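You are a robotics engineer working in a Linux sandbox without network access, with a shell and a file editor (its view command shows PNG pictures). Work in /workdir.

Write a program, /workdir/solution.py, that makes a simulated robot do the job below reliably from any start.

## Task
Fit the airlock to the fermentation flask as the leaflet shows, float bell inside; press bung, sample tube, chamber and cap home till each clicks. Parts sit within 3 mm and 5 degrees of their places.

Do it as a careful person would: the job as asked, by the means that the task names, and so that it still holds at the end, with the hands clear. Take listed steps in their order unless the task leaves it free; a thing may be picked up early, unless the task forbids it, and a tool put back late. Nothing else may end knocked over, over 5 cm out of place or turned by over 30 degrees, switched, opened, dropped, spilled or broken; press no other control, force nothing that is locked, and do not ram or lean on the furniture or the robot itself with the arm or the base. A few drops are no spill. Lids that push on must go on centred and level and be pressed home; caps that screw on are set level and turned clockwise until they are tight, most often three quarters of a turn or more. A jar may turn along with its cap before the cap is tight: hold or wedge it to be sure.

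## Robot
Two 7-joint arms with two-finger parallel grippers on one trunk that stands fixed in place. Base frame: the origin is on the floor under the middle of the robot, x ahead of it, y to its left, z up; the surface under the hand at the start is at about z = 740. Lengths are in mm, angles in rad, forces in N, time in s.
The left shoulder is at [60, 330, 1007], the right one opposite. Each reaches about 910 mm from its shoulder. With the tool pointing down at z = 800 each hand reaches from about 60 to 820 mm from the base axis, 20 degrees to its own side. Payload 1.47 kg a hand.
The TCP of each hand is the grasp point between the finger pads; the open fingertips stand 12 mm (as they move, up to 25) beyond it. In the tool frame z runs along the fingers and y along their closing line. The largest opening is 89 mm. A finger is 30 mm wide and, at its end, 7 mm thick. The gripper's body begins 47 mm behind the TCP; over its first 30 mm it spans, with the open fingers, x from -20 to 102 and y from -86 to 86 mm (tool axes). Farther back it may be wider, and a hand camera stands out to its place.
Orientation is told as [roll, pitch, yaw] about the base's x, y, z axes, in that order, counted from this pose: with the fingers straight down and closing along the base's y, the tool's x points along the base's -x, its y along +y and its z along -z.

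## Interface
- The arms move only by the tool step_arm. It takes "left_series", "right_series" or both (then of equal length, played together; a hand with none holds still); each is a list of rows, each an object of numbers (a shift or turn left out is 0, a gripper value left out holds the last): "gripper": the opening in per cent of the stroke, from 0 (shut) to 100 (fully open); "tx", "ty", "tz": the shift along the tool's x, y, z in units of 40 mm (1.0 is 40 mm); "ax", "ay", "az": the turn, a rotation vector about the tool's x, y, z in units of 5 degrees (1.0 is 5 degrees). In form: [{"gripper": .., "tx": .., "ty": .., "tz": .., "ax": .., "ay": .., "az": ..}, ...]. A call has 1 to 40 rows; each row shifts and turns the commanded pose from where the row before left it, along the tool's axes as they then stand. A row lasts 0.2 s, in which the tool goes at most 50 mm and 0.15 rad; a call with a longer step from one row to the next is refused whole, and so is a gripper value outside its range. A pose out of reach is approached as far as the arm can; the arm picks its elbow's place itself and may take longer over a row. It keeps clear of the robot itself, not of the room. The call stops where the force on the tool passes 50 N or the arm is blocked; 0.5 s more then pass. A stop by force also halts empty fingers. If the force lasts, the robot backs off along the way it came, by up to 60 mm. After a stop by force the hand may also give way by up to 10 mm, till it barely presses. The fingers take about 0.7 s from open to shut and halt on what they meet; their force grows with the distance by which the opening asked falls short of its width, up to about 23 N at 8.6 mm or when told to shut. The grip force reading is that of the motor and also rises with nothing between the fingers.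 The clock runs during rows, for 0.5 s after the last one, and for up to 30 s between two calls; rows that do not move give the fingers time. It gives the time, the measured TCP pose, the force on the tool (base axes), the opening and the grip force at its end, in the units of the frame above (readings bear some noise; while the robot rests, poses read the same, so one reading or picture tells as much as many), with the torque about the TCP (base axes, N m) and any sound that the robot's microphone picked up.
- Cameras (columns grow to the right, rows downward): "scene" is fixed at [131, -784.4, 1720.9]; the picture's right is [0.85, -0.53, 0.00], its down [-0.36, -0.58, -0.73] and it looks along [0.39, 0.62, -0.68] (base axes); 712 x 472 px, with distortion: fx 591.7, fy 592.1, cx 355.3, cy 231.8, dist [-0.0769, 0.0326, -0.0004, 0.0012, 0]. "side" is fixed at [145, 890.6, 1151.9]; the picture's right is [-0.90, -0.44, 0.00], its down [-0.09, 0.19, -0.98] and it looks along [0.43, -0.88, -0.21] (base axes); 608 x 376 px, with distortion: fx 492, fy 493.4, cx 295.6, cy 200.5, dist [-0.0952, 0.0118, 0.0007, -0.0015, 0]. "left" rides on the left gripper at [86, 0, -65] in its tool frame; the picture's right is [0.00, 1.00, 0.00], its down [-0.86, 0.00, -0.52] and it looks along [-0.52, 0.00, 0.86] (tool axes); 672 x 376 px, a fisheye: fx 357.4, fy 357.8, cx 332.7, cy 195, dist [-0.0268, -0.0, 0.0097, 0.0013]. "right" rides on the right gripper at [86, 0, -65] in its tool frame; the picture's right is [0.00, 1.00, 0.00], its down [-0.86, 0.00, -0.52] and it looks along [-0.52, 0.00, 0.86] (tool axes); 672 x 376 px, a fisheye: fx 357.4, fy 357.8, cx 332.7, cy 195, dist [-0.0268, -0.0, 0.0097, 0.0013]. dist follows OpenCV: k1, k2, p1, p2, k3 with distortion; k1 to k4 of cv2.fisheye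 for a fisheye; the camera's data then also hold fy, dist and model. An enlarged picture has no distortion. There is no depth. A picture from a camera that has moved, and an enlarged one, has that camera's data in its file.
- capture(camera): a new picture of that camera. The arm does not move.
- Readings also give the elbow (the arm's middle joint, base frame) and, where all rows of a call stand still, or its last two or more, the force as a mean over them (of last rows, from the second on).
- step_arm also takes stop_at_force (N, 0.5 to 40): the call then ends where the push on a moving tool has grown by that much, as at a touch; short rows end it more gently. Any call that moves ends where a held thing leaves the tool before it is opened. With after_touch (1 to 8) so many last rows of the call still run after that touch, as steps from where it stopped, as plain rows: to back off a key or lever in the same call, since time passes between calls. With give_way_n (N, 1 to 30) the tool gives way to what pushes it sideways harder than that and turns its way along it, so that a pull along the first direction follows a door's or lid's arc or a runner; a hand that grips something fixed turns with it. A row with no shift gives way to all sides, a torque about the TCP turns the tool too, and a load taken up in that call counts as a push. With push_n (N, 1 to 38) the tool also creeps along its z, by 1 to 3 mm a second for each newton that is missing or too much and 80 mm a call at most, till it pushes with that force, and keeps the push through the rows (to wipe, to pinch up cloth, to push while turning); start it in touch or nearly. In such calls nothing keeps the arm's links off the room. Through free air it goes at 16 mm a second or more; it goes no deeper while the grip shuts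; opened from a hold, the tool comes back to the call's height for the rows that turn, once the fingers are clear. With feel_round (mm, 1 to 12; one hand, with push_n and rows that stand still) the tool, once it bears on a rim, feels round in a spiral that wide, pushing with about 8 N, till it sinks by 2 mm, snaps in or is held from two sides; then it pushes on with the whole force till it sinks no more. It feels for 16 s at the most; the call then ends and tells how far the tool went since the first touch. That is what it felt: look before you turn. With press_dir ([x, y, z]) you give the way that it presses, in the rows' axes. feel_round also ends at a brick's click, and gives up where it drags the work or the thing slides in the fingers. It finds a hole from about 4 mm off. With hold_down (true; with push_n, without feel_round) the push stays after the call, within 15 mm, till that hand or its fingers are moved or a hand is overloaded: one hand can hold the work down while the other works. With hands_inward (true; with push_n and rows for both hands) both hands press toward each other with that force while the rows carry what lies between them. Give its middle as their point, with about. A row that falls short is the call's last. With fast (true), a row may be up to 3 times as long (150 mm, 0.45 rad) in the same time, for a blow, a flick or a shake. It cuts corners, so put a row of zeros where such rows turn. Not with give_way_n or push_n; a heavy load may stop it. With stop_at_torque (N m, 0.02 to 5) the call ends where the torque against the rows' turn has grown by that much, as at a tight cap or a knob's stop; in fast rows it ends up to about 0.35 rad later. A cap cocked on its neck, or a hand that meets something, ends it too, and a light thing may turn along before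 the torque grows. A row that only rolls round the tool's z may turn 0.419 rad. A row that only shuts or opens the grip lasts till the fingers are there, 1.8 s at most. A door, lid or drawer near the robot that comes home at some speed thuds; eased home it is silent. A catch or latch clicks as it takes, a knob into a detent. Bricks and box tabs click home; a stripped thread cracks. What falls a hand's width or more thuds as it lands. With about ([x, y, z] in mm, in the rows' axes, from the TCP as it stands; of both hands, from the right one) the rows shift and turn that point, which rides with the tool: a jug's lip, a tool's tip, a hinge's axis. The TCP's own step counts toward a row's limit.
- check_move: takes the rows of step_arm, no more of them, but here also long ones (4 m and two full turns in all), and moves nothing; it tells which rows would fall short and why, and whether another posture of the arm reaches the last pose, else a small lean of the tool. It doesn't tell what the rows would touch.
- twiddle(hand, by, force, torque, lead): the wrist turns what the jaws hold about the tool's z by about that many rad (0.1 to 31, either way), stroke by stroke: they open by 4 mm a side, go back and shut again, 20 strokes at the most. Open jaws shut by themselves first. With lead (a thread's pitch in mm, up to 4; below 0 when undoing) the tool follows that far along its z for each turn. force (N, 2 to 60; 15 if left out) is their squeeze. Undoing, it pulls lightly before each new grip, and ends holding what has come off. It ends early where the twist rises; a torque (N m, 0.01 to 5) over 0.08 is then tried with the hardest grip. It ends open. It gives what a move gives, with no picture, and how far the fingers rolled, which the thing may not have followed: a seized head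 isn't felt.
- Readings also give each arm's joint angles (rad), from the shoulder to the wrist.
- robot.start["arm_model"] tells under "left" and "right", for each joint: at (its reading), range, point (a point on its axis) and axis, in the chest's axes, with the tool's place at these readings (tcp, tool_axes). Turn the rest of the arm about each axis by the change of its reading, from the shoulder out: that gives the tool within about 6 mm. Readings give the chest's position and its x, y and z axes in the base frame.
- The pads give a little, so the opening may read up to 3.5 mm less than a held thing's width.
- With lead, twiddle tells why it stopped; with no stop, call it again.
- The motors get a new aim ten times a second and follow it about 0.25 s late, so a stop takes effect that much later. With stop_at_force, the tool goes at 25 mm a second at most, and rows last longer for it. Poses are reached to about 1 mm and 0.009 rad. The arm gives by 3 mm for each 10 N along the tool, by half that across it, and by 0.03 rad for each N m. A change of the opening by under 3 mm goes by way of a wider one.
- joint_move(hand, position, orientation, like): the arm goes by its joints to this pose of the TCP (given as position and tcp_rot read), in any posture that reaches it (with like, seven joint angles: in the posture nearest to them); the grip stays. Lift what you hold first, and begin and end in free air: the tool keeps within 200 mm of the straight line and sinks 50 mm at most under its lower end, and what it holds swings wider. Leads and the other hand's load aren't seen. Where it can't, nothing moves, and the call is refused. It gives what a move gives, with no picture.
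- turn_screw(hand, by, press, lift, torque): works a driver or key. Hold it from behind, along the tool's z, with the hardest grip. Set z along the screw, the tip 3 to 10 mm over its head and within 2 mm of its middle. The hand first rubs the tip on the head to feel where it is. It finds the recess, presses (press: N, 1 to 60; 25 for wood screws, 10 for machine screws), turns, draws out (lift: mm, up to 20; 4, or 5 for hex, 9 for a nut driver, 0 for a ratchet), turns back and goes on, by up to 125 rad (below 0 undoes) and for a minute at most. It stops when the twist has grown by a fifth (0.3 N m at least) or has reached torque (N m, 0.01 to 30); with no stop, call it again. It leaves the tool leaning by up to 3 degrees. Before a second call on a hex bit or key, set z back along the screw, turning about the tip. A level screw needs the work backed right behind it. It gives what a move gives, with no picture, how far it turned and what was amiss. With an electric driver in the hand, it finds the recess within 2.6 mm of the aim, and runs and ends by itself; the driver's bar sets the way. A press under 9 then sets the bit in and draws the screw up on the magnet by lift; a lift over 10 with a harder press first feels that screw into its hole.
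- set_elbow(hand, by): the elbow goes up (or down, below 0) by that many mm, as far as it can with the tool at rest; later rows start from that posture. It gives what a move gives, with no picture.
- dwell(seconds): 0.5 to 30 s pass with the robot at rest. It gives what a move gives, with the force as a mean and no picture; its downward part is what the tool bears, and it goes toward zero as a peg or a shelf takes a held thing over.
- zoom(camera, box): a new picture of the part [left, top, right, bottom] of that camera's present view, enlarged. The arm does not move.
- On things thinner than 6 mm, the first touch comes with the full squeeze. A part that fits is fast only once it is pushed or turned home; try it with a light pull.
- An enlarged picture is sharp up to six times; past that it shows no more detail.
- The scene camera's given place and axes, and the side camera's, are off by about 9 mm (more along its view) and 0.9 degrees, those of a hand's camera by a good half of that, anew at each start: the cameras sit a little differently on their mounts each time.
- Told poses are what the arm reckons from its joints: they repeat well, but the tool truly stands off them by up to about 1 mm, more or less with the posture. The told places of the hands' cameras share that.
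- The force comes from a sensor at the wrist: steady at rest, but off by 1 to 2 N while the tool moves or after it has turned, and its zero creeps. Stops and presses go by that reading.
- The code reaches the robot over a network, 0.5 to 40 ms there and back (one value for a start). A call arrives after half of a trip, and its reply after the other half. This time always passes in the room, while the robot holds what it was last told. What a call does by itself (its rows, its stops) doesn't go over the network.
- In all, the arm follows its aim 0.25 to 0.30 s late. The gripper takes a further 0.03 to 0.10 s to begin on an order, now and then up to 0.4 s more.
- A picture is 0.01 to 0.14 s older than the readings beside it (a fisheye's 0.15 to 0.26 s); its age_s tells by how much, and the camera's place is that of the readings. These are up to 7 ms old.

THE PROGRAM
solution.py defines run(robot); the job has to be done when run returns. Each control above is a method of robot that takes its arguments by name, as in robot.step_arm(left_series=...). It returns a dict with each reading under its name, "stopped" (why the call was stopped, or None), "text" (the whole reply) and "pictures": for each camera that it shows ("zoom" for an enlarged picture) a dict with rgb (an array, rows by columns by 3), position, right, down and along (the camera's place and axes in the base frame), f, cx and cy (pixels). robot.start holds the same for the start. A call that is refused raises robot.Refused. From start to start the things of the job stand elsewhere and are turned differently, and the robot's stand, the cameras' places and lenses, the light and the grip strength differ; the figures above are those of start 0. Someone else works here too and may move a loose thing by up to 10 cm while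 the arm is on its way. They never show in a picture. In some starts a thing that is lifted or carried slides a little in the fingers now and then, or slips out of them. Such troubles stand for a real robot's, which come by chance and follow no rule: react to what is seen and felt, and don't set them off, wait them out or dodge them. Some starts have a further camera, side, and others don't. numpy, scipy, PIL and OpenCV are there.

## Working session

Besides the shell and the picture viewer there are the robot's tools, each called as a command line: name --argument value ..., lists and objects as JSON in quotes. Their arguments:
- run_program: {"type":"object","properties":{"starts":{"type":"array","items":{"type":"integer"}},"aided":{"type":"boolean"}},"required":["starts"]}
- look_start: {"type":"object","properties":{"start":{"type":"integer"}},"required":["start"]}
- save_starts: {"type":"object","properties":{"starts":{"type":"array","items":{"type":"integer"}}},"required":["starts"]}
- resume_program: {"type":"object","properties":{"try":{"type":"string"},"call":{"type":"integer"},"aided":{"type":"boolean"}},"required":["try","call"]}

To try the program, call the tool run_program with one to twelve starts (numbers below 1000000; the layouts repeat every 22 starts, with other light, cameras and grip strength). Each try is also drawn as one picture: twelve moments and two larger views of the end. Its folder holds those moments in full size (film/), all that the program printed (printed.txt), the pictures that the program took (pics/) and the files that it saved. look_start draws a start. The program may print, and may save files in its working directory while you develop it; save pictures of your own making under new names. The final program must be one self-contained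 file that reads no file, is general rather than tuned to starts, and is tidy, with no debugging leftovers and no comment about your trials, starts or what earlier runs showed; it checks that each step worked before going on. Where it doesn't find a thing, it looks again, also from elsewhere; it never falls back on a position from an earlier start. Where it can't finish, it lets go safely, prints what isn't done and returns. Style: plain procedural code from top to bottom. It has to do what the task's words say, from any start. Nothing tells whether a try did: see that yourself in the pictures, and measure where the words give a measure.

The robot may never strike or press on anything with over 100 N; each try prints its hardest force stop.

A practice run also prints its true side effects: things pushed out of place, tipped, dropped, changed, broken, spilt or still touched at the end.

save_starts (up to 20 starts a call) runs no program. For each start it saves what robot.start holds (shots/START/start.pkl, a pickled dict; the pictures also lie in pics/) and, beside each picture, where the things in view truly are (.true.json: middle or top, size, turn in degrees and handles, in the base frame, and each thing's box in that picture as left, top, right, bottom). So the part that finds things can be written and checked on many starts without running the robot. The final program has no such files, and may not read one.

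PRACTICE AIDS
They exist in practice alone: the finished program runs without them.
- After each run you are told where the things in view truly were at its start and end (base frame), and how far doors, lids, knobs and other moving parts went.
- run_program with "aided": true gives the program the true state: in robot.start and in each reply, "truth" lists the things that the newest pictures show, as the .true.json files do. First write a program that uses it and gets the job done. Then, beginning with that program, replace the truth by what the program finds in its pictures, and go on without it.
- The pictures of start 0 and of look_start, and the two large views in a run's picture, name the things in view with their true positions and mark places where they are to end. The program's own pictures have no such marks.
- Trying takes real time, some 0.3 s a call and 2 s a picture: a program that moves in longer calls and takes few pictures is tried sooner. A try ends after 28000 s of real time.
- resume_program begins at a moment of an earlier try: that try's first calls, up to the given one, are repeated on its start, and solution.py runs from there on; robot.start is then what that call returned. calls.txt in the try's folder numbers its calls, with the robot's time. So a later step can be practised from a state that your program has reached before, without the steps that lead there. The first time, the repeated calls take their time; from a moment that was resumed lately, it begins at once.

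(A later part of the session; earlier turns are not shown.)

```bash
cd /workdir && cat src/f_*.py
```

```text
# ------------------------------------------------------------ finding things

def fit(view, name, guesses, a, b, freedom, keep=3):
    """The best pose of a thing in a view, and how well its edges bear it out (0 to 1).

    Each guessed pose is tried at shifts of up to a and b, and the best few are refined.
    freedom(R) gives the twists that the pose may then make.
    """
    scale = view["focal"][0] / np.linalg.norm(guesses[0][1] - view["eye"])
    span = scale * max(np.linalg.norm(a), np.linalg.norm(b))
    blur = 2 if span < 25 or scale < 2.5 else 3 if span < 45 else 5
    shifts = lattice(a, b, int(np.clip(span / blur, 2, 22)) * 2 + 1)
    rough = []
    for R, p in guesses:
        scores = edge_score(view, outline(name, view, R, p, 30, False), R, p, blur, shifts)
        for _ in range(keep):
            best = shifts[scores.argmax()]
            rough.append((scores.max(), R, p + best))
            scores[np.linalg.norm(shifts - best, axis=1) * scale < 2 * blur] = 0
    fine, edges = [], partial(outline, name)
    for _, R, p in sorted(rough, key=lambda entry: -entry[0])[:keep] + [(0, *guesses[0])]:
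        R, p, share = refine([view], partial(edges, holes=False), R, p, freedom(R),
                             (2 * blur, 1.5 * blur, 4, 2.5, 2.5))
        fine.append((R, p, share))
    R, p, share = max(fine, key=lambda entry: entry[2])
    if name == "bung":
        R = max((R @ yawed(spin) for spin in range(0, 360, 6)),
                key=lambda R: edge_score(view, edges(view, R, p), R, p, 3)[0])
        return refine([view], edges, R, p, np.vstack([freedom(R), twists(turns=[5 * R[:, 2]])]),
                      (6, 4, 2.5, 2.5))
    return R, p, share


def colour_mask(view, name):
    """The pixels that have the colour of a thing, or of the table."""
    if "hsv" not in view:
        rgb = cv2.GaussianBlur(view["rgb"].astype(np.float32), (0, 0), 1) * view["balance"]
        view["hsv"] = cv2.split(cv2.cvtColor(np.float32(rgb), cv2.COLOR_RGB2HSV))
    hue, saturation, value = view["hsv"]
    if name == "table":
        return (hue > 185) & (hue < 245) & (saturation > 0.18) & (value > 0.2)
    if name in HUES:
        low, high, least = HUES[name]
        return ((hue - low) % 360 < high - low) & (saturation > least) & (value > 0.15)
    if name == "chamber":
        ground = cv2.morphologyEx(cv2.blur(value, (5, 5)), cv2.MORPH_OPEN, np.ones((51, 51)))
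        return (hue > 185) & (hue < 245) & (saturation > 0.1) & (value > 1.17 * ground)
    return (saturation < 0.2) & (value > 0.36)


def hull_of(uv):
    hull = cv2.convexHull(np.float32(uv))
    moments = cv2.moments(hull)
    area = moments["m00"] + 1e-6
    return hull, area, np.array([moments["m10"], moments["m01"]]) / area


def resting_poses(name, fallen):
    """The ways a thing may rest, each as its axes and the height of the middle of its top."""
    if name == "stand":
        return [(yawed(yaw), TABLE + length_of(name)) for yaw in range(0, 180, 10)]
    poses = [(UPRIGHT, TABLE + length_of("stand") + HANGING[name])] if name == "tube" else []
    for tilt in RESTS.get(name, [0]):
        if fallen or tilt == 0:
            yaws = range(0, 360, 4 if name in HANGING else 12) if tilt % 180 else [0]
            poses += [(yawed(yaw) @ tilted(tilt), rest_height(name, tilt)) for yaw in yaws]
    return poses


def coloured_points(name):
    points = skin(name, radius_of(name) / 4)
    if name == "flask":
        return points[np.hypot(points[:, 0], points[:, 1]) > RING_RADIUS + 6]
    return points[points[:, 2] >= -HANGING[name]] if name == "tube" else points


def shows_colour(view, name, R, p):
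    points = coloured_points(name) * [0.85, 0.85, 1] @ R.T + p
    uv = project(view, points[shown(view, name, points)])
    return (name not in HUES or len(uv) < len(points) / 4
            or sample(np.float32(colour_mask(view, name)), uv).mean() > 0.3)


def silhouette(view, name, R, p):
    return np.int32(hull_of(project(view, skin(name, 8) @ R.T + p))[0])


def blob_guesses(view, name, fallen):
    """For each patch of a thing's colour on the table, the poses in which the thing would cover it."""
    points, rests = coloured_points(name), resting_poses(name, fallen)
    mask, ground = np.uint8(colour_mask(view, name)), np.uint8(colour_mask(view, "table"))
    for other, pose in view["things"].items():
        cv2.fillPoly(ground, [silhouette(view, other, *pose)], 1)
        if name not in HUES:
            for uv in np.int32(project(view, skin(other) @ pose[0].T + pose[1])):
                cv2.circle(mask, uv.tolist(), 3, 0, -1)
    mask = cv2.morphologyEx(mask, cv2.MORPH_OPEN, np.ones((3, 3)))
    middle, clutter, found = points.mean(axis=0), obstacles(*PLACES), []
    for contour in cv2.findContours(mask, cv2.RETR_EXTERNAL, cv2.CHAIN_APPROX_NONE)[0]:
        hull, area, centre = hull_of(contour)
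        around = contour[:, 0] + 6 * unit(contour[:, 0] - centre)
        around = np.int32(around[in_picture(view, around)])
        if area < 20 or ground[around[:, 1], around[:, 0]].sum() < len(contour) / 5:
            continue
        poses = []
        for R, z in rests:
            level = z + R[2] @ middle
            p = at_height(view, centre, level) - R @ middle
            model, size, offset = hull_of(project(view, points @ R.T + p))
            p = p + at_height(view, centre, level) - at_height(view, offset, level)
            common = cv2.intersectConvexConvex(hull, model + np.float32(centre - offset))[0]
            poses.append((common / (area + size - common), R, p))
            if not 0.1 < area / size < 5:
                break
        best, R, p = max(poses, key=lambda pose: pose[0], default=(0, UPRIGHT, UP))
        best -= 0.4 * (clutter.query(R @ middle + p)[0] < 12)
        if best > 0.4:
            poses.sort(key=lambda pose: -pose[0])
            found.append((best, [(R, p) for overlap, R, p in poses if overlap > 0.8 * poses[0][0]]))
    return [poses for _, poses in sorted(found, key=lambda entry: -entry[0])[:3]]


def seat_of(name):
    base, aside, above = SEAT[name]
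    return PLACES[base][1] + aside * PLACES[base][0][:, 0] + above * UP


def holder_guesses(name):
    """The poses in which a part would hang in the stand."""
    if name not in HANGING or "stand" in LOST:
        return []
    R, p = PLACES["stand"]
    tops = [p + R @ [x, 0, HANGING[name]] for x in (STAND_HOLE, -STAND_HOLE)]
    taken = [PLACES[other][1] for other in HANGING if other in PLACES and other not in LOST]
    return [[(UPRIGHT, top)] for top in tops if all(np.hypot(*(top - t)[:2]) > 15 for t in taken)]


def landmarks(name, R, p):
    """Points that span what is to be seen of a thing."""
    points = skin(name, radius_of(name) / 2)
    if name in HANGING and R[2, 2] > 0.9:
        points = points[points[:, 2] > -min(HANGING[name], 60) - 1]
    return points @ R.T + p


def fit_resting(view, name, guesses, span):
    """Fit a thing that rests on something, up to span mm from one of the guessed poses."""
    x, y = np.eye(3)[:2]

    def freedom(R):
        give = 0.5 if abs(R[2, 2]) > 0.99 else 2
        tips = [give * x, give * y] if name in SEAT else []
        return twists([3 * x, 3 * y, give * UP], [5 * UP] + tips)

    R, p, share = fit(view, name, guesses, span * x, span * y, freedom)
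    aloft = p[2] - rest_height(name, angle(R[:, 2], UP)) if name in SEAT else 0
    if abs(aloft) < 3:
        p = p - aloft * (p - view["eye"]) / (p - view["eye"])[2]
    return R, p, share


def in_sight(hand, name, R, p):
    return shown(present_view(hand), name, landmarks(name, R, p)).mean() > 0.6


def look_for(robot, hand, name, guesses, span):
    """Look closely for a thing about the guessed poses. Returns its pose and how well it fits."""
    view = close_up(robot, hand, np.vstack([landmarks(name, *pose) for pose in guesses]), span)
    R, p, share = fit_resting(view, name, guesses, span)
    return R, p, share * (len(outline(name, view, R, p)[0]) > 40 and shows_colour(view, name, R, p))


def note_place(name, R, p):
    """Note where a thing is. The parts that sit on it go along."""
    PLACES[name] = R, p
    LOST.discard(name)
    for part in FITTED:
        if SEAT[part][0] == name:
            note_place(part, PLACES[part][0], seat_of(part))


def search(robot, hand, view, name, fallen):
    """Find a thing anywhere in a wide view."""
    found = []
    for guesses in holder_guesses(name) + blob_guesses(view, name, fallen):
        if not in_sight(hand, name, *guesses[0]):
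            continue
        R, p, share = look_for(robot, hand, name, guesses, 10)
        if fallen and share > 0.3:
            R, p, share = look_for(robot, hand, name, [(R, p)], 4)
        found.append((share, R, p))
        if share > 0.75:
            break
    share, R, p = max(found, key=lambda entry: entry[0], default=(0, None, None))
    if share > GOOD_FIT:
        note_place(name, R, p)


def map_clutter(views):
    """Fill with points the space over the table that no view shows to be free.

    What the views cannot bound from above is a leaflet, which leans back from its front edge.
    """
    grid = np.moveaxis(np.mgrid[300:1100:12, -700:900:12, TABLE + 4:TABLE + 290:12], 0, -1)
    free, seen = np.zeros(grid.shape[:3], bool), np.zeros(grid.shape[:2], bool)
    for view in views:
        mask = np.uint8(colour_mask(view, "table"))
        for name, (R, p) in PLACES.items():
            hull = silhouette(view, name, R, p)
            cv2.polylines(cv2.fillPoly(mask, [hull], 1), [hull], True, 1, 12)
        mask = cv2.erode(cv2.medianBlur(mask, 5), np.ones((5, 5)))
        uv, (tool, tcp) = project(view, grid), view["tool"]
        free |= in_picture(view, uv) & (sample(mask, uv) > 0)
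        hidden = behind_boxes(view["fingers"], (view["eye"] - tcp) @ tool,
                              (grid[:, :, 0].reshape(-1, 3) - tcp) @ tool).reshape(seen.shape)
        seen |= in_picture(view, uv[:, :, 0]) & ~ndimage.binary_dilation(hidden, iterations=3)
    bare = np.argwhere(ndimage.binary_erosion(free[:, :, 0], iterations=2))[:, ::-1]
    top = cv2.convexHull(np.int32(np.vstack([bare, bare + [0, 40]])))
    seen = ndimage.maximum_filter1d(seen, 21, axis=0, origin=10)
    seen &= cv2.fillPoly(np.zeros(seen.shape, np.uint8), [top], 1) > 0
    endless = seen & ~free.any(axis=2)
    ceiling = TABLE + np.where(endless, 15 + LEAFLET_SLOPE * 12 * np.cumsum(endless, axis=0), 300)
    filled = (np.cumsum(free, axis=2) == 0) & seen[..., None] & (grid[..., 2] < ceiling[..., None])
    CLUTTER[:] = [grid[filled]]
```

```bash
cd /workdir && cat src/g_*.py
```

```text
# ----------------------------------------------------------------- planning

def pose_costs(hand, R, p, offsets, opening, tree, load=None):
    """For a batch of tool poses, the cost of being at each and at these offsets from it."""
    fingers, body = hand_gaps(R, p, opening, tree, load)
    cost = IMPOSSIBLE * ((fingers < 0) | (body < 6))
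    for shunned in SHUNNED:
        cost += 2 * np.exp(-(rotvec(R @ shunned.T) ** 2).sum(axis=1) / 0.2)
    for offset in offsets:
        k = cost < IMPOSSIBLE
        if k.any():
            q, reached = postures(hand, R[k], (p + offset)[k])
            fingers, body = clearances(hand, q, opening, tree, load)
            crowding = (np.maximum(50 - body, 0) / 20) ** 2 + (np.maximum(20 - fingers, 0) / 15) ** 2
            cost[k] += ((strain(q) + crowding) / len(offsets)
                        + IMPOSSIBLE * (~reached | (fingers < 0) | (body < 6)))
    return cost


def overlook(robot, point, azimuth, hands=HANDS, height=430):
    """Bring a hand's camera to about this height over a point. Returns the hand, if one can."""
    options, tree = [], obstacles()
    for lean in (0, 15, 30, 45):
        for turned in (0, -40, 40):
            R = tool_axes(azimuth + turned, 31 + lean)
            eye = point + height * (UP - np.tan(np.radians(lean)) * heading(azimuth + turned))
            options.append((R, eye - R @ CAMERA_PLACE, lean / 10 + abs(turned) / 30))
    R, p, bias = map(np.array, zip(*options))
    costs = np.array([bias + pose_costs(hand, R, p, [0], STROKE, tree, HELD.get(hand))
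                      + np.linalg.norm(tool_pose(hand)[1] - point) / 500 for hand in hands])
    h, k = np.unravel_index(costs.argmin(), costs.shape)
    if costs[h, k] < IMPOSSIBLE:
        reach(robot, hands[h], R[k], p[k])
        return hands[h]


def in_hand(name, tool, tcp, R, p):
    return name, tool.T @ R, (p - tcp) @ tool


def lean_of(load):
    """The angle between the fingers and the held part's axis, toward the camera's side."""
    axis = load[1][:, 2]
    return np.degrees(np.arctan2(axis[0], -axis[2]))


def finger_reach(load):
    """How far below the held part's top the fingers reach."""
    name, R, p = load
    tip = fingertip(2 * radius_of(name))
    return max((p - [x, 0, z]) @ R[:, 2] for x in (-15, 15) for z in (tip, tip - 40))


def release_top(load):
    """Where the top of a held part is once it is as far into its seat as the fingers allow."""
    name = load[0]
    short = finger_reach(load) + 1.5 - SEAT[name][2] if name in ("tube", "bell") else 0
    return seat_of(name) + max(short, 0) * UP


def entry_top(name):
    """Where the top of a part is when its lower end meets what it goes into."""
    return seat_of(name) + (length_of(name) - SEAT[name][2]) * UP


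def stand_offs(hand, load):
    """The least shifts from a part's entry, in the tool frame, at which the camera sees its seat."""
    name, tool = load[0], tool_axes(0, lean_of(load))
    base = SEAT[name][0]
    seat = skin(base, 5)
    seat = seat[seat[:, 2] > -1] + PLACES[base][1]
    found = {}
    for distance in range(15, 160, 15):
        for azimuth in (180, 135, 225, 90, 270):
            offset = 35 * UP + distance * heading(azimuth)
            tcp = entry_top(name) + offset - tool @ load[2]
            view = viewpoint(hand, tool, tcp, load, 2 * radius_of(name))
            view["things"] = {name: view["things"][name]}
            if azimuth not in found and shown(view, base, seat).mean() > 0.95:
                found[azimuth] = offset @ tool
        if len(found) > 1:
            break
    return list(found.values())


def placing_on_flask(hand, load, tree):
    """The cost, tool axes and stand-off of the best way to bring a held part into its seat."""
    name, lean, top = load[0], lean_of(load), release_top(load)
    overreach = finger_reach(load) - FINGER_ROOM.get(name, np.inf)
    best = IMPOSSIBLE, None, None
    if -15 < lean < 75 and (overreach < 2 or name == "tube"):
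        tools = np.array([tool_axes(azimuth, lean) for azimuth in range(0, 360, 15)])
        for offset in stand_offs(hand, load)[:2]:
            way = [0, entry_top(name) - top + tools @ offset]
            costs = pose_costs(hand, tools, top - tools @ load[2], way, 2 * radius_of(name) + 10, tree)
            costs += (lean / 30) ** 2 + np.linalg.norm(offset) / 50
            if costs.min() < best[0]:
                best = costs.min(), tools[costs.argmin()], tools[costs.argmin()] @ offset
    return best


def placing_on_table(hand, load, tree):
    """The cost, tool axes and TCP of the best way to set a held part down for a better grip.

    The nearer to upright it then rests the better, and its top may not point at the robot.
    """
    name, R, p = load
    spots = np.mgrid[430:700:30, -300:301:30, TABLE:TABLE + 1].reshape(3, -1).T
    merit = (np.minimum(tree.query(spots + 20 * UP)[0], 170)
             - 0.2 * np.linalg.norm(spots[:, :2] - [540, 40 * SIDE[hand]], axis=1))
    spot, middle = spots[merit.argmax()], middle_of(name, R, p)
    for rank, tilt in enumerate(RESTS[name] + (50,)):
        tools = np.array([tool_axes(azimuth, lean_of(load) - sign * tilt)
                          for azimuth in range(0, 360, 15) for sign in (1, -1)])
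        tools = tools[(tools @ R[:, 2])[:, 0] > -0.1]
        tcps = spot - tools @ middle
        tcps[:, 2] = rest_height(name, tilt) + 2 - tools[:, 2] @ p
        costs = pose_costs(hand, tools, tcps, [0, 50 * UP], 2 * radius_of(name) + 10, tree)
        if costs.min() < IMPOSSIBLE:
            return costs.min() + 50 * (rank + 1), tools[costs.argmin()], tcps[costs.argmin()]
    return IMPOSSIBLE, None, None


def pad_point(limits):
    """Where on the pads to take a part's axis, as (x, distance from the fingertips, margin).

    Each limit is a direction in the tool frame and how far the fingers may reach that way.
    """
    x, back = np.mgrid[-12:12.1:0.5, 0:20.1:0.5].reshape(2, -1)
    margin = np.minimum(back, 0.8 * (15 - np.abs(x)))
    for way, most in limits:
        corner = 15 * abs(way[0]) - x * way[0] + np.maximum(back * way[2], (back - 40) * way[2])
        margin[corner > most] = -1
    k = (margin + 0.02 * back - 0.02 * np.abs(x)).argmax()
    return x[k], back[k], margin[k]


def grasps(name, lean, depth):
    """Tool axes, TCPs and pad margins of the grips round a part at this lean and depth.

    Where they can, the fingers leave room for the seat or, to turn the part over, for the table.
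    """
    (R, p), width, pads, found = PLACES[name], width_at(name, depth), {}, []
    frame, middle = yawed(bearing(R[:, 2])) @ tilted(angle(R[:, 2], UP)), p - depth * R[:, 2]
    outward, _, upward = tool_axes(0, lean)
    room = (-upward, FINGER_ROOM.get(name, np.inf) - depth)
    if R[2, 2] < -0.7:
        room = (outward * np.sign(lean), width / 2 - 2)
    for tool in frame @ np.array([tool_axes(spin, lean) for spin in range(0, 360, 10)]):
        if tool[2, 2] < -0.3 and abs(tool[2, 1]) < 0.4:
            table = (-tool[2], middle[2] - TABLE - 2 - abs(tool[2, 1]) * (width / 2 + 13))
            key = tuple(np.round(tool[2] * 25))
            if key not in pads:
                pads[key] = max(pad_point([table, room]), pad_point([table]),
                                key=lambda pad: pad[2] >= 2.5)
            x, back, margin = pads[key]
            if margin >= 2.5:
                found.append((tool, middle - tool @ [x, 0, fingertip(width) - back], margin))
    return [np.array(column) for column in zip(*found)]


def hangs(name):
    """Whether a part hangs in the stand."""
    return (name in HANGING and name in PLACES and name not in FITTED
            and PLACES[name][1][2] > TABLE + length_of("stand"))


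def lift_of(name):
    """How far a part has to rise to come free."""
    return length_of(name) - HANGING[name] + 25 if hangs(name) else 50


def plan_grasp(name):
    """The hand, tool axes, TCP and opening of the grip that gets a part farthest, if there is any."""
    (R, p), tree, options = PLACES[name], obstacles(name), []
    for rank, depth in enumerate(GRIP[name]):
        for lean in range(-180, 180, 10):
            found = grasps(name, lean, depth)
            for spare in (18, 9) if found else ():
                tools, tcps, margins = found
                opening = width_at(name, depth) + spare
                fingers, body = hand_gaps(tools, tcps, opening, tree)
                k = (fingers > 0) & (body > 6)
                bias = (2 * rank + 30 / spare + np.maximum(4 - margins, 0)
                        + 8 * abs(tools[:, 2, 1]) + 5 * np.minimum(tools[:, 2, 0], 0) ** 2)
                options += [(bias[k].min() + min((lean / 30) ** 2, 7), hand, opening, tools[k],
                             tcps[k], bias[k]) for hand in HANDS if k.any()]
    best = (IMPOSSIBLE,)
    for least, hand, opening, tools, tcps, bias in sorted(options, key=lambda option: option[0]):
        if least > best[0]:
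            break
        way = [0, -25 * tools[:, :, 2], -80 * tools[:, :, 2], lift_of(name) * UP]
        costs = bias + pose_costs(hand, tools, tcps, way, opening, tree)
        k = costs.argmin()
        if costs[k] < best[0]:
            load = in_hand(name, tools[k], tcps[k], R, p)
            onward = placing_on_flask(hand, load, tree)[0]
            if onward >= IMPOSSIBLE and best[0] > 50:
                onward = placing_on_table(hand, load, tree)[0]
            if costs[k] + onward < best[0]:
                best = costs[k] + onward, hand, tools[k], tcps[k], opening
    return best[1:]


def plan_push(name):
    """The hand, tool axes, TCP and shift with which shut fingertips push a part into the open."""
    (R, p), tree, options = PLACES[name], obstacles(name), []
    points, middle = skin(name, 5) @ R.T + p, middle_of(name, R, p)
    for azimuth in range(0, 360, 15):
        way = heading(azimuth)
        room = [tree.query(points + d * way)[0].min() for d in (0, 10, 30, PUSH)]
        if min(room[1:]) >= min(room[0], 10) - 1.5:
            in_line = points[np.abs((points - middle) @ np.cross(way, UP)) < 15]
            tip = middle + way * (((in_line - middle) @ way).min() - 15)
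            merit = (min(room[3], 60) / 10 + 2 * abs(way @ R[:, 2])
                     - np.linalg.norm((middle + PUSH * way)[:2] - [560, 0]) / 50)
            for spin in (90, -90):
                for tilt in (0, 25, -25, 50):
                    tool = tool_axes(azimuth + spin, tilt)
                    tip[2] = TABLE + 4 + 15 * abs(tool[2, 0])
                    options.append((tool, tip - fingertip(0) * tool[:, 2], PUSH * way, merit))
    if options:
        tools, tcps, pushes, merits = map(np.array, zip(*options))
        costs = np.array([pose_costs(hand, tools, tcps, [0, 60 * UP, pushes], 0, tree) for hand in HANDS])
        h, k = np.unravel_index((costs - merits).argmin(), costs.shape)
        if costs[h, k] < IMPOSSIBLE:
            return HANDS[h], tools[k], tcps[k], pushes[k]
    raise Trouble(f"no hand can get at the {name}")


def plan_press(name, opening):
    """The hand, tool axes and TCP with which the fingertips stand just over a part's top."""
    tilts = np.repeat([0, 15, 30, 45], 24)
    tools = np.array([tool_axes(15 * k, tilt) for k, tilt in enumerate(tilts)])
    edges = np.array([(-15 * (tilt > 0), 0, fingertip(opening)) for tilt in tilts])
    tcps = PLACES[name][1] + 6 * UP - np.einsum("nij,nj->ni", tools, edges)
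    costs = np.array([pose_costs(hand, tools, tcps, [0, 50 * UP], opening, obstacles()) + tilts / 15
                      for hand in HANDS])
    h, k = np.unravel_index(costs.argmin(), costs.shape)
    if costs[h, k] >= IMPOSSIBLE:
        raise Trouble(f"no hand can press on the {name}")
    return HANDS[h], tools[k], tcps[k]
```

```bash
cd /workdir && cat src/h_*.py
```

```text
# ------------------------------------------------------------------ the job

def search_view(robot, hand, fallen):
    view = take_picture(robot, hand)
    for name in THINGS:
        if name in LOST:
            view["things"] = {other: PLACES[other] for other in PLACES if other not in LOST}
            search(robot, hand, view, name, fallen and name in SEAT)
    return view


def find_lost(robot, fallen=True):
    """Look from one place after another, first where they last were, until all things are found."""
    last = [PLACES[name][1][:2] for name in THINGS if name in LOST and name in PLACES]
    for x, y, azimuth in [(*spot, turned) for spot in last[:1] for turned in (0, 90, -90)] + LOOKOUTS:
        if LOST:
            hand = overlook(robot, np.array([x, y, TABLE]), azimuth)
            if hand:
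                search_view(robot, hand, fallen)
    if LOST:
        raise Trouble("not found: " + ", ".join(LOST))


def survey(robot):
    """Go over the table with both hands' cameras: calibrate them and find what is there."""
    LOST.update(THINGS)
    views = []
    for hand in HANDS:
        calibrated = False
        for x in (700, 550, 420):
            if overlook(robot, np.array([x, 200 * SIDE[hand], TABLE]), 0, [hand], 460):
                calibrated = calibrated or calibrate_camera(robot, hand)
                views.append(search_view(robot, hand, False))
        if not calibrated:
            raise Trouble(f"the {hand} camera does not show its fingers")
    find_lost(robot, False)
    map_clutter(views)


def check_place(robot, hand, name, span, guesses=None):
    """Make sure that a thing is where it was, and note its place more exactly."""
    for wide in (span, span + 12):
        R, p, share = look_for(robot, hand, name, guesses or [PLACES[name]], wide)
        if share > GOOD_FIT:
            return note_place(name, R, p)
    if name in FITTED:
        LOST.add("flask")
    elif name == "stand" or hangs(name):
        LOST.update(["stand"] + [part for part in HANGING if hangs(part)])
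    else:
        LOST.add(name)
    raise Trouble(f"the {name} is not where it was")


def see_load(hand, view, slack):
    """Note how the held part sits in the fingers, which may be up to slack mm off."""
    name, (tool, tcp), (R, p) = HELD[hand][0], tool_pose(hand), held_pose(hand)
    pivot = tcp + tool[:, 2] * (fingertip(READINGS[hand + "_opening"]) - 6)
    axis, across, aside = R[:, 2], tool[:, 1], unit(np.cross(R[:, 2], tool[:, 1]))
    tips = [turn(np.radians(a) * across) for a in sorted(range(-slack, slack + 1), key=abs)]
    freedom = twists([3 * axis, across, 3 * aside], [3 * across, aside])
    R, p, share = fit(view, name, [(tip @ R, pivot + tip @ (p - pivot)) for tip in tips],
                      slack * axis, slack / 2 * aside, lambda R: freedom)
    if share > GOOD_FIT:
        HELD[hand] = in_hand(name, tool, tcp, R, p)
    return share > GOOD_FIT


def check_grip(robot, hand):
    name = HELD[hand][0]
    if abs(READINGS[hand + "_opening"] - 2 * radius_of(name)) > 4.5:
        lose_load(hand)
        set_fingers(robot, hand, READINGS[hand + "_opening"] + 12)
        raise Trouble(f"the {name} is not in the fingers")


def check_load(robot, hand):
    """Make sure that the fingers still hold their part, and see how it sits."""
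    name, (R, p) = HELD[hand][0], held_pose(hand)
    view = close_up(robot, hand, skin(name, 6) @ R.T + p, 6)
    check_grip(robot, hand)
    if not see_load(hand, view, 4) and not see_load(hand, view, 14):
        raise Trouble(f"the {name} cannot be made out in the fingers")


def look_before(robot, hand, name):
    """From above, make sure that a part and the tall things round it are where they were."""
    if overlook(robot, np.r_[middle_of(name, *PLACES[name])[:2], TABLE], 0, [hand]):
        for thing in ("flask", "stand"):
            if in_sight(hand, thing, *PLACES[thing]):
                check_place(robot, hand, thing, 10)


def push_clear(robot, name):
    """Push a part that cannot be gripped where it lies into the open."""
    hand, tool, tcp, push = plan_push(name)
    set_fingers(robot, hand, 0)
    reach(robot, hand, tool, tcp + 60 * UP)
    LOST.add(name)
    if not move(robot, hand, tool, tcp, 5, guard=5):
        move(robot, hand, tool, tcp + push, 4, guard=5)
    shift(robot, hand, 60 * UP, 12)


def pick_up(robot, name, hand, tool, tcp, opening):
    """Close a hand on a part, looking at it on the way, and lift it."""
    R0, p0 = PLACES[name]
    set_fingers(robot, hand, opening)
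    look_before(robot, hand, name)
    reach(robot, hand, tool, tcp - 80 * tool[:, 2])
    for back, span in ((25, 10), (0, 5), (0, 4)):
        check_place(robot, hand, name, span)
        R, p = PLACES[name]
        spin = swing(R0[:, 2], R[:, 2])
        aim = spin @ tool, p + spin @ (tcp - p0 - back * tool[:, 2])
        if move(robot, hand, *aim, 5, guard=6):
            SHUNNED.append(tool)
            LOST.add(name)
            raise Trouble(f"the hand met something on its way to the {name}")
    settle(robot, hand, *aim)
    set_fingers(robot, hand, 0)
    height = lift_of(name)
    HELD[hand] = in_hand(name, *tool_pose(hand), *PLACES.pop(name))
    check_grip(robot, hand)
    if shift(robot, hand, height * UP, 5, guard=8):
        SHUNNED.append(tool)
        move(robot, hand, *aim, 5, guard=8)
        LOST.add(let_go(robot, hand))
        raise Trouble(f"the {name} does not come free")
    check_load(robot, hand)


def let_go(robot, hand):
    """Open the fingers and raise them. Returns the part that they held."""
    name = HELD[hand][0]
    PLACES[name] = held_pose(hand)
    del HELD[hand]
    set_fingers(robot, hand, READINGS[hand + "_opening"] + 12)
    shift(robot, hand, 50 * UP, 12)
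    return name


def lay_down(robot, hand):
    """Set the held part down on open table."""
    cost, tool, tcp = placing_on_table(hand, HELD[hand], obstacles())
    if cost >= IMPOSSIBLE:
        raise Trouble(f"there is no place to set the {HELD[hand][0]} down")
    reach(robot, hand, tool, tcp + 50 * UP)
    name, (R, p) = HELD[hand][0], held_pose(hand)
    lowest = (skin(name) @ R.T + p)[:, 2].min()
    shift(robot, hand, (TABLE - lowest) * UP, 4, guard=3)
    LOST.add(let_go(robot, hand))


def bring_to(robot, hand, top):
    """Bring the held part upright to where its top is at this point."""
    (tool, tcp), (R, p) = tool_pose(hand), held_pose(hand)
    righting = swing(R[:, 2], UP)
    aim = righting @ tool, top + righting @ (tcp - p)
    if move(robot, hand, *aim, 5, guard=6):
        SHUNNED.append(tool)
        raise Trouble(f"the {HELD[hand][0]} met something over the flask")
    return aim


def line_up(robot, hand, tool, stand_off):
    """Carry the held part to the flask and bring it upright just over its seat."""
    name = HELD[hand][0]
    reach(robot, hand, tool, entry_top(name) + stand_off - tool @ HELD[hand][2])
    for span, offset in ((10, stand_off), (3, stand_off * UP)):
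        check_load(robot, hand)
        check_place(robot, hand, SEAT[name][0], span)
        bring_to(robot, hand, entry_top(name) + offset)
    settle(robot, hand, *bring_to(robot, hand, entry_top(name) + 4 * UP))


def clicked():
    return any("snap" in sound or "click" in sound for sound in SOUNDS)


def bear_down(robot, hand, rest, steps):
    """Push down in small steps until there is a click or the push is firm."""
    for _ in range(steps):
        if not clicked() and (force_on(hand) - rest)[2] < 28:
            shift(robot, hand, -1.5 * UP)


def check_seat(robot, hand, name):
    """See how far a part has sunk into its seat."""
    seat = seat_of(name)
    heights = np.arange(0, max(PLACES[name][1][2] - seat[2], 0) + 2, 2)
    check_place(robot, hand, name, 3, [(UPRIGHT, seat + height * UP) for height in heights])


def insert(robot, hand):
    """Lower the held part into its seat, press it if the grip allows, and let go."""
    name, goal, rest = HELD[hand][0], release_top(HELD[hand]), force_on(hand)
    shift(robot, hand, (goal - held_pose(hand)[1]) * UP, 4, guard=6)
    height = held_pose(hand)[1][2]
    if height > entry_top(name)[2] - 4:
        SHUNNED.append(tool_pose(hand)[0])
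        raise Trouble(f"the {name} met something on its way in")
    if name == "bell":
        settle(robot, hand, *bring_to(robot, hand, goal))
    elif height < seat_of(name)[2] + 4:
        bear_down(robot, hand, rest, 10)
    check_seat(robot, hand, let_go(robot, hand))


def press_home(robot, name):
    """Press a part that stands in its seat home with the fingertips."""
    opening = 23 if name == "chamber" else 0
    hand, tool, tcp = plan_press(name, opening)
    set_fingers(robot, hand, 60)
    reach(robot, hand, tool, tcp + 50 * UP)
    before = PLACES[name][1]
    check_place(robot, hand, name, 6)
    set_fingers(robot, hand, opening)
    rest = force_on(hand)
    if not move(robot, hand, tool, tcp + PLACES[name][1] - before, 5, guard=6):
        shift(robot, hand, (seat_of(name)[2] - PLACES[name][1][2] - 6) * UP, 3, guard=6)
    bear_down(robot, hand, rest, 12)
    shift(robot, hand, 60 * UP, 12)
    set_fingers(robot, hand, 60)
    check_seat(robot, hand, name)


def in_seat(name):
    """Whether a part stands upright in its seat, home or not."""
    R, p = PLACES[name]
    return (angle(R[:, 2], UP) < 8 and np.hypot(*(p - seat_of(name))[:2]) < 6
            and seat_of(name)[2] - 5 < p[2] < entry_top(name)[2])


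def back_off(robot):
    """Raise the hands straight up, clear of all that stands on the table."""
    for hand in HANDS:
        R, p = tool_pose(hand)
        places = p + np.arange(10, 300, 10)[:, None] * UP
        reached = postures(hand, np.tile(R, (len(places), 1, 1)), places)[1]
        places = places[np.cumprod(reached & (places[:, 2] < 1100)) > 0]
        if len(places):
            move(robot, hand, R, places[-1], 15)


def advance(robot, name):
    """Take a part as far toward its seat as one grip gets it. Returns whether it sits home."""
    find_lost(robot)
    if not HELD and not in_seat(name):
        grasp = plan_grasp(name)
        if not grasp:
            return push_clear(robot, name)
        pick_up(robot, name, *grasp)
    for hand in list(HELD):
        cost, tool, stand_off = placing_on_flask(hand, HELD[hand], obstacles())
        if cost >= IMPOSSIBLE:
            return lay_down(robot, hand)
        line_up(robot, hand, tool, stand_off)
        insert(robot, hand)
    if name != "bell" and not clicked() and in_seat(name):
        press_home(robot, name)
    return in_seat(name) and (name == "bell" or clicked())


def assemble(robot, name):
    SOUNDS.clear()
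    SHUNNED.clear()
    for _ in range(ATTEMPTS):
        try:
            if advance(robot, name):
                return FITTED.append(name)
        except (Trouble, robot.Refused) as trouble:
            print(f"{name}: {trouble}")
            back_off(robot)
    raise Trouble(f"the {name} would not go in")


def run(robot):
    load_robot(robot.start)
    try:
        for hand in HANDS:
            change_posture(robot, hand, *park_pose(hand))
        survey(robot)
        for name in SEAT:
            assemble(robot, name)
    except (Trouble, robot.Refused) as trouble:
        print("Not done:", ", ".join(name for name in SEAT if name not in FITTED), "-", trouble)
    try:
        for hand in list(HELD):
            lay_down(robot, hand)
        for hand in HANDS:
            park(robot, hand)
    except (Trouble, robot.Refused) as trouble:
        print("The hands are not put away:", trouble)
```

```bash
cd /workdir && cat dev/hooks.py dev/drop.py dev/build.sh dev/ov.py dev/ed.py dev/lg.sh dev/raw.py dev/cal.py; ls runs | tail -20; nproc; free -g
```

```text
# ======================= development hooks
import pickle,time,traceback
np.set_printoptions(precision=1,suppress=True,linewidth=200)
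TRUE={}; SHOT=[0]; FITS=[]; CALLS=[0]; LAST={}
LOGF=open('log.txt','w')
def say(*a): print(f"[{READINGS['time_s']:.0f}|{CALLS[0]}]",*a,flush=True,file=LOGF)
_act=act
def act(robot,control,**k):
    CALLS[0]+=1
    r=_act(robot,control,**k)
    if control in('capture','zoom'):
        TRUE.clear()
        for t in r.get('truth') or []:
            n=t['name'].split()[-1]
            if t['name']!='sachet stand' and n in THINGS:
                TRUE[n]=t
                if n in LAST and n in PLACES and n not in FITTED and np.linalg.norm(np.subtract(t['centre'],LAST[n][1]))>6 and LAST[n][2]: say('   MOVED',n,LAST[n][:2],'->',t['centre'],t.get('tilt'))
                LAST[n]=(CALLS[0],t['centre'],n in PLACES or not PLACES)
    if r.get('heard'): say('   HEARD',r['heard'])
    if r.get('stopped'): say('   STOP',r['stopped'][:80],np.array(r['left_wrist_force']),np.array(r['right_wrist_force']))
    if 'short' in r['text']: say('   SHORT',[l for l in r['text'].split('\n') if 'short' in l])
    return r
def packed(view):
    v={k:x for k,x in view.items() if isinstance(k,str) and k!='hsv'}; v['rgb']=cv2.imencode('.jpg',v['rgb'],[1,95])[1]; v['things']=dict(v['things']); return v
_fit=fit
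def fit(view,name,guesses,a,b,freedom,**k):
    t0=time.process_time()
    R,p,share=_fit(view,name,guesses,a,b,freedom,**k)
    im=np.clip(view['rgb'][:,:,::-1]*1.3,0,255).astype(np.uint8).copy()
    P,T=outline(name,view,R,p,90)
    if len(P):
        for u,v in project(view,P@R.T+p): cv2.circle(im,(int(u*8),int(v*8)),9,(0,255,255),-1,cv2.LINE_AA,3)
    SHOT[0]+=1; cv2.putText(im,f'{SHOT[0]} {name} {share:.2f}',(5,25),0,.8,(255,255,255),2); cv2.imwrite(f'f{SHOT[0]:03d}_{name}.jpg',im)
    pickle.dump((packed(view),name,guesses,(a,b),dict(HELD),(R,p,share),TRUE.get(name)),open(f'f{SHOT[0]:03d}.pkl','wb'))
    e=''
    if name in TRUE:
        c=p-R[:,2]*length_of(name)/2; e=f"err {c-TRUE[name]['centre']} tilt {TRUE[name].get('tilt')}"
    g=guesses[0]
    say(f"   fit{SHOT[0]} {name} {share:.2f} n{len(P)} {p} d{p-g[1]} tilt {angle(R[:,2],UP):.1f} {e} cpu {time.process_time()-t0:.1f}")
    return R,p,share
_search=search
def search(robot,hand,view,name,fallen):
    if fallen: pickle.dump((packed(view),name,dict(PLACES),set(LOST),list(CLUTTER),TRUE.get(name)),open(f'w{CALLS[0]:03d}_{name}.pkl','wb'))
    return _search(robot,hand,view,name,fallen)
def traced(f):
    def g(*a,**k):
        t0=time.process_time()
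        try: r=f(*a,**k)
        except Trouble as e:
            say('TROUBLE in',f.__name__,e); raise
        x=r if isinstance(r,(str,bool)) else ''
        if f.__name__=='plan_grasp' and r:
            ld=in_hand(a[0],r[1],r[2],*PLACES[a[0]]); x=f"{r[0]} az {bearing(np.cross(UP,r[1][:,1])):.0f} tilt {angle(r[1][:,2],-UP):.0f} lean {lean_of(ld):.0f} reach {finger_reach(ld):.0f} open {r[3]:.0f}"
        say(f.__name__,[x for x in a if isinstance(x,str)],'->',x,f'cpu {time.process_time()-t0:.1f}')
        return r
    return g
for n in 'calibrate_camera survey plan_grasp pick_up push_clear line_up press_home insert assemble lay_down'.split():
    if n in globals(): globals()[n]=traced(globals()[n])
_follow=follow
def follow(robot,hand,poses,guard=None):
    r=_follow(robot,hand,poses,guard)
    if hand in HELD and (len(poses)<=2 or guard): say('      top',held_pose(hand)[1],'F',force_on(hand),READINGS[hand+'_opening'])
    elif guard: say('      tcp',tool_pose(hand)[1],'miss',tool_pose(hand)[1]-poses[-1][1],'F',force_on(hand),'q',np.array(READINGS[hand+'_joint angles']))
    return r
_find_lost=find_lost
def find_lost(robot,*a,**k):
    pickle.dump((READINGS['time_s'],ARMS,{h:{k:v for k,v in c.items()} for h,c in CAMERAS.items()},PLACES,LOST,HELD,FITTED,CLUTTER),open(f'state{CALLS[0]:03d}.pkl','wb'))
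    return _find_lost(robot,*a,**k)
_run=run
def run(robot):
    try: _run(robot)
    except Exception: say(traceback.format_exc()); raise
    say('END',FITTED,f'cpu {time.process_time():.0f}')

    print('RESULT',FITTED)


# forced drops (development only)
DROPPED=set(); RNG=[]
DROP_PARTS=("bung","tube","chamber","bell","cap")
_pick_up=pick_up
def pick_up(robot,name,hand,*a):
    _pick_up(robot,name,hand,*a)
    if not RNG: RNG.append(np.random.default_rng(int(abs(robot.start['left_position'][0]*1000+robot.start['right_position'][1]*10))+SALT))
    rng=RNG[0]
    if name in DROPPED or name not in DROP_PARTS: return
    DROPPED.add(name)
    tool,tcp=tool_pose(hand); tree=obstacles()
    for _ in range(60):
        R=tool_axes(bearing(np.cross(UP,tool[:,1]))+rng.uniform(-40,40),rng.uniform(-45,75))
        lean=angle((R@HELD[hand][1])[:,2],UP)
        p=np.array([rng.uniform(480,680),tcp[1]+rng.uniform(-130,130),TABLE+length_of(name)+rng.uniform(40,150)])
        if lean>15 and pose_costs(hand,R[None],p[None],[0,50*UP],60,tree,HELD[hand])[0]<6 and tree.query(p*[1,1,0]+[0,0,760])[0]>35: break
    else: return
    reach(robot,hand,R,p)
    say('FORCED DROP',name,p,f'lean {lean:.0f}')
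    set_fingers(robot,hand,READINGS[hand+'_opening']+15)
    lose_load(hand)
    raise Trouble('forced drop')
SALT=1
#!/bin/bash
cd /workdir; cat src/[a-z]_*.py "$@" > solution.py; python3 -c "import ast;ast.parse(open('solution.py').read())"; wc -l solution.py
import sys,pickle,glob,time
sys.path.insert(0,'/workdir/dev')
from mont import mont
exec(''.join(open(f).read() for f in sorted(glob.glob('/workdir/src/[a-z]_*.py'))))
np.set_printoptions(precision=2,suppress=True,linewidth=170)
def draw(view,name,R,p,im=None,col=(0,255,255),gain=1.4,count=90):
    if im is None: im=np.clip(view['rgb'][:,:,::-1]*gain,0,255).astype(np.uint8).copy()
    P,T=outline(name,view,R,p,count)
    for u,v in project(view,P@R.T+p): cv2.circle(im,(int(u*8),int(v*8)),8,col,-1,cv2.LINE_AA,3)
    return im
def sub(f,a,b):
    s=open(f).read(); assert s.count(a)==1,(f,a,s.count(a)); open(f,'w').write(s.replace(a,b))
def between(f,a,b,new):
    s=open(f).read(); i=s.index(a); j=s.index(b,i) if b else len(s); open(f,'w').write(s[:i]+new+s[j:])
A,B,C,D,E,F,G,H=['/workdir/src/'+n+'.py' for n in 'a_head b_core c_shapes d_robot e_look f_fit g_plan h_job'.split()]
#!/bin/bash
# usage: lg.sh run from to
awk -F'[][|]' -v a=$2 -v b=$3 '$3>=a && $3<=b' /workdir/runs/$1/log.txt | sed 's/  */ /g; s/\[ /[/g; s/ \]/]/g; s/ cpu 0\.[0-9]$//' | cut -c1-${4:-170}
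import sys,pickle,cv2,numpy as np
sys.path.insert(0,'/workdir/dev')
from mont import mont
# raw.py cols scale run:n ...
ims=[]
for a in sys.argv[3:]:
    r,n=a.split(':'); v,name,g,_,_,res,t=pickle.load(open(f'/workdir/runs/{r}/f{int(n):03d}.pkl','rb'))
    im=np.clip(cv2.imdecode(v['rgb'],1)[:,:,::-1]*1.4,0,255).astype(np.uint8).copy()
    cv2.putText(im,f"{a[4:]} t{t and t.get('tilt')}",(5,30),0,1,(255,255,255),2); ims.append(im)
mont(ims,'/workdir/dev/m.png',int(sys.argv[1]),float(sys.argv[2]))
exec(open('/workdir/dev/ov.py').read())
import json
def cal_views(d,hand):
    zs=[]
    for f in sorted(glob.glob(d+'/pics/*_zoom.json')):
        j=json.load(open(f)); zs.append((f,j))
    out=[]
    for f,j in zs:
        if abs(j['f']/np.median([1])-0)>0 and j['position'][1]*SIDE[hand]>0 and len(out)<2 and (abs(j['cx']-336)>300):
            out.append((f,j))
    views=[]
    for side,(f,j) in zip((-1,1),out):
        views.append(dict(rgb=cv2.imread(f[:-4]+'png')[:,:,::-1].copy(),focal=np.full(2,j['f']),centre=np.array([j['cx'],j['cy']]),dist=None,eye=CAMERA_PLACE,axes=CAMERA_AXES,ends=FINGER_EDGES*[1,side,1],file=f))
    return views
if __name__=='__main__':
    ims=[]
    for d,hand in (('runs/021_start7','left'),('runs/021_start0','left')):
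        cams=pickle.load(open(sorted(glob.glob(d+'/state*.pkl'))[0],'rb'))[2]
        for v in cal_views(d,hand):
            print(v['file'],v['focal'],v['centre'])
            v.update(eye=cams[hand]['eye'],axes=cams[hand]['axes'])
            im=np.clip(v['rgb'][:,:,::-1]*2.2,0,255).astype(np.uint8).copy()
            for u,w in project(v,segments(v['ends'],16)[0]): cv2.circle(im,(int(u*8),int(w*8)),10,(0,255,255),-1,cv2.LINE_AA,3)
            ims.append(im)
    mont(ims,'dev/m.png',2,.9)
015_start7
015_start8
015_start9
016_start2
016_start3
017_start3
018_start2
019_start2
020_start0
020_start1
020_start2
020_start4
020_start6
020_start7
021_start0
021_start1
021_start2
021_start4
021_start6
021_start7
2
               total        used        free      shared  buff/cache   available
Mem:               3           0           3           0           0           3
Swap:              0           0           0
```

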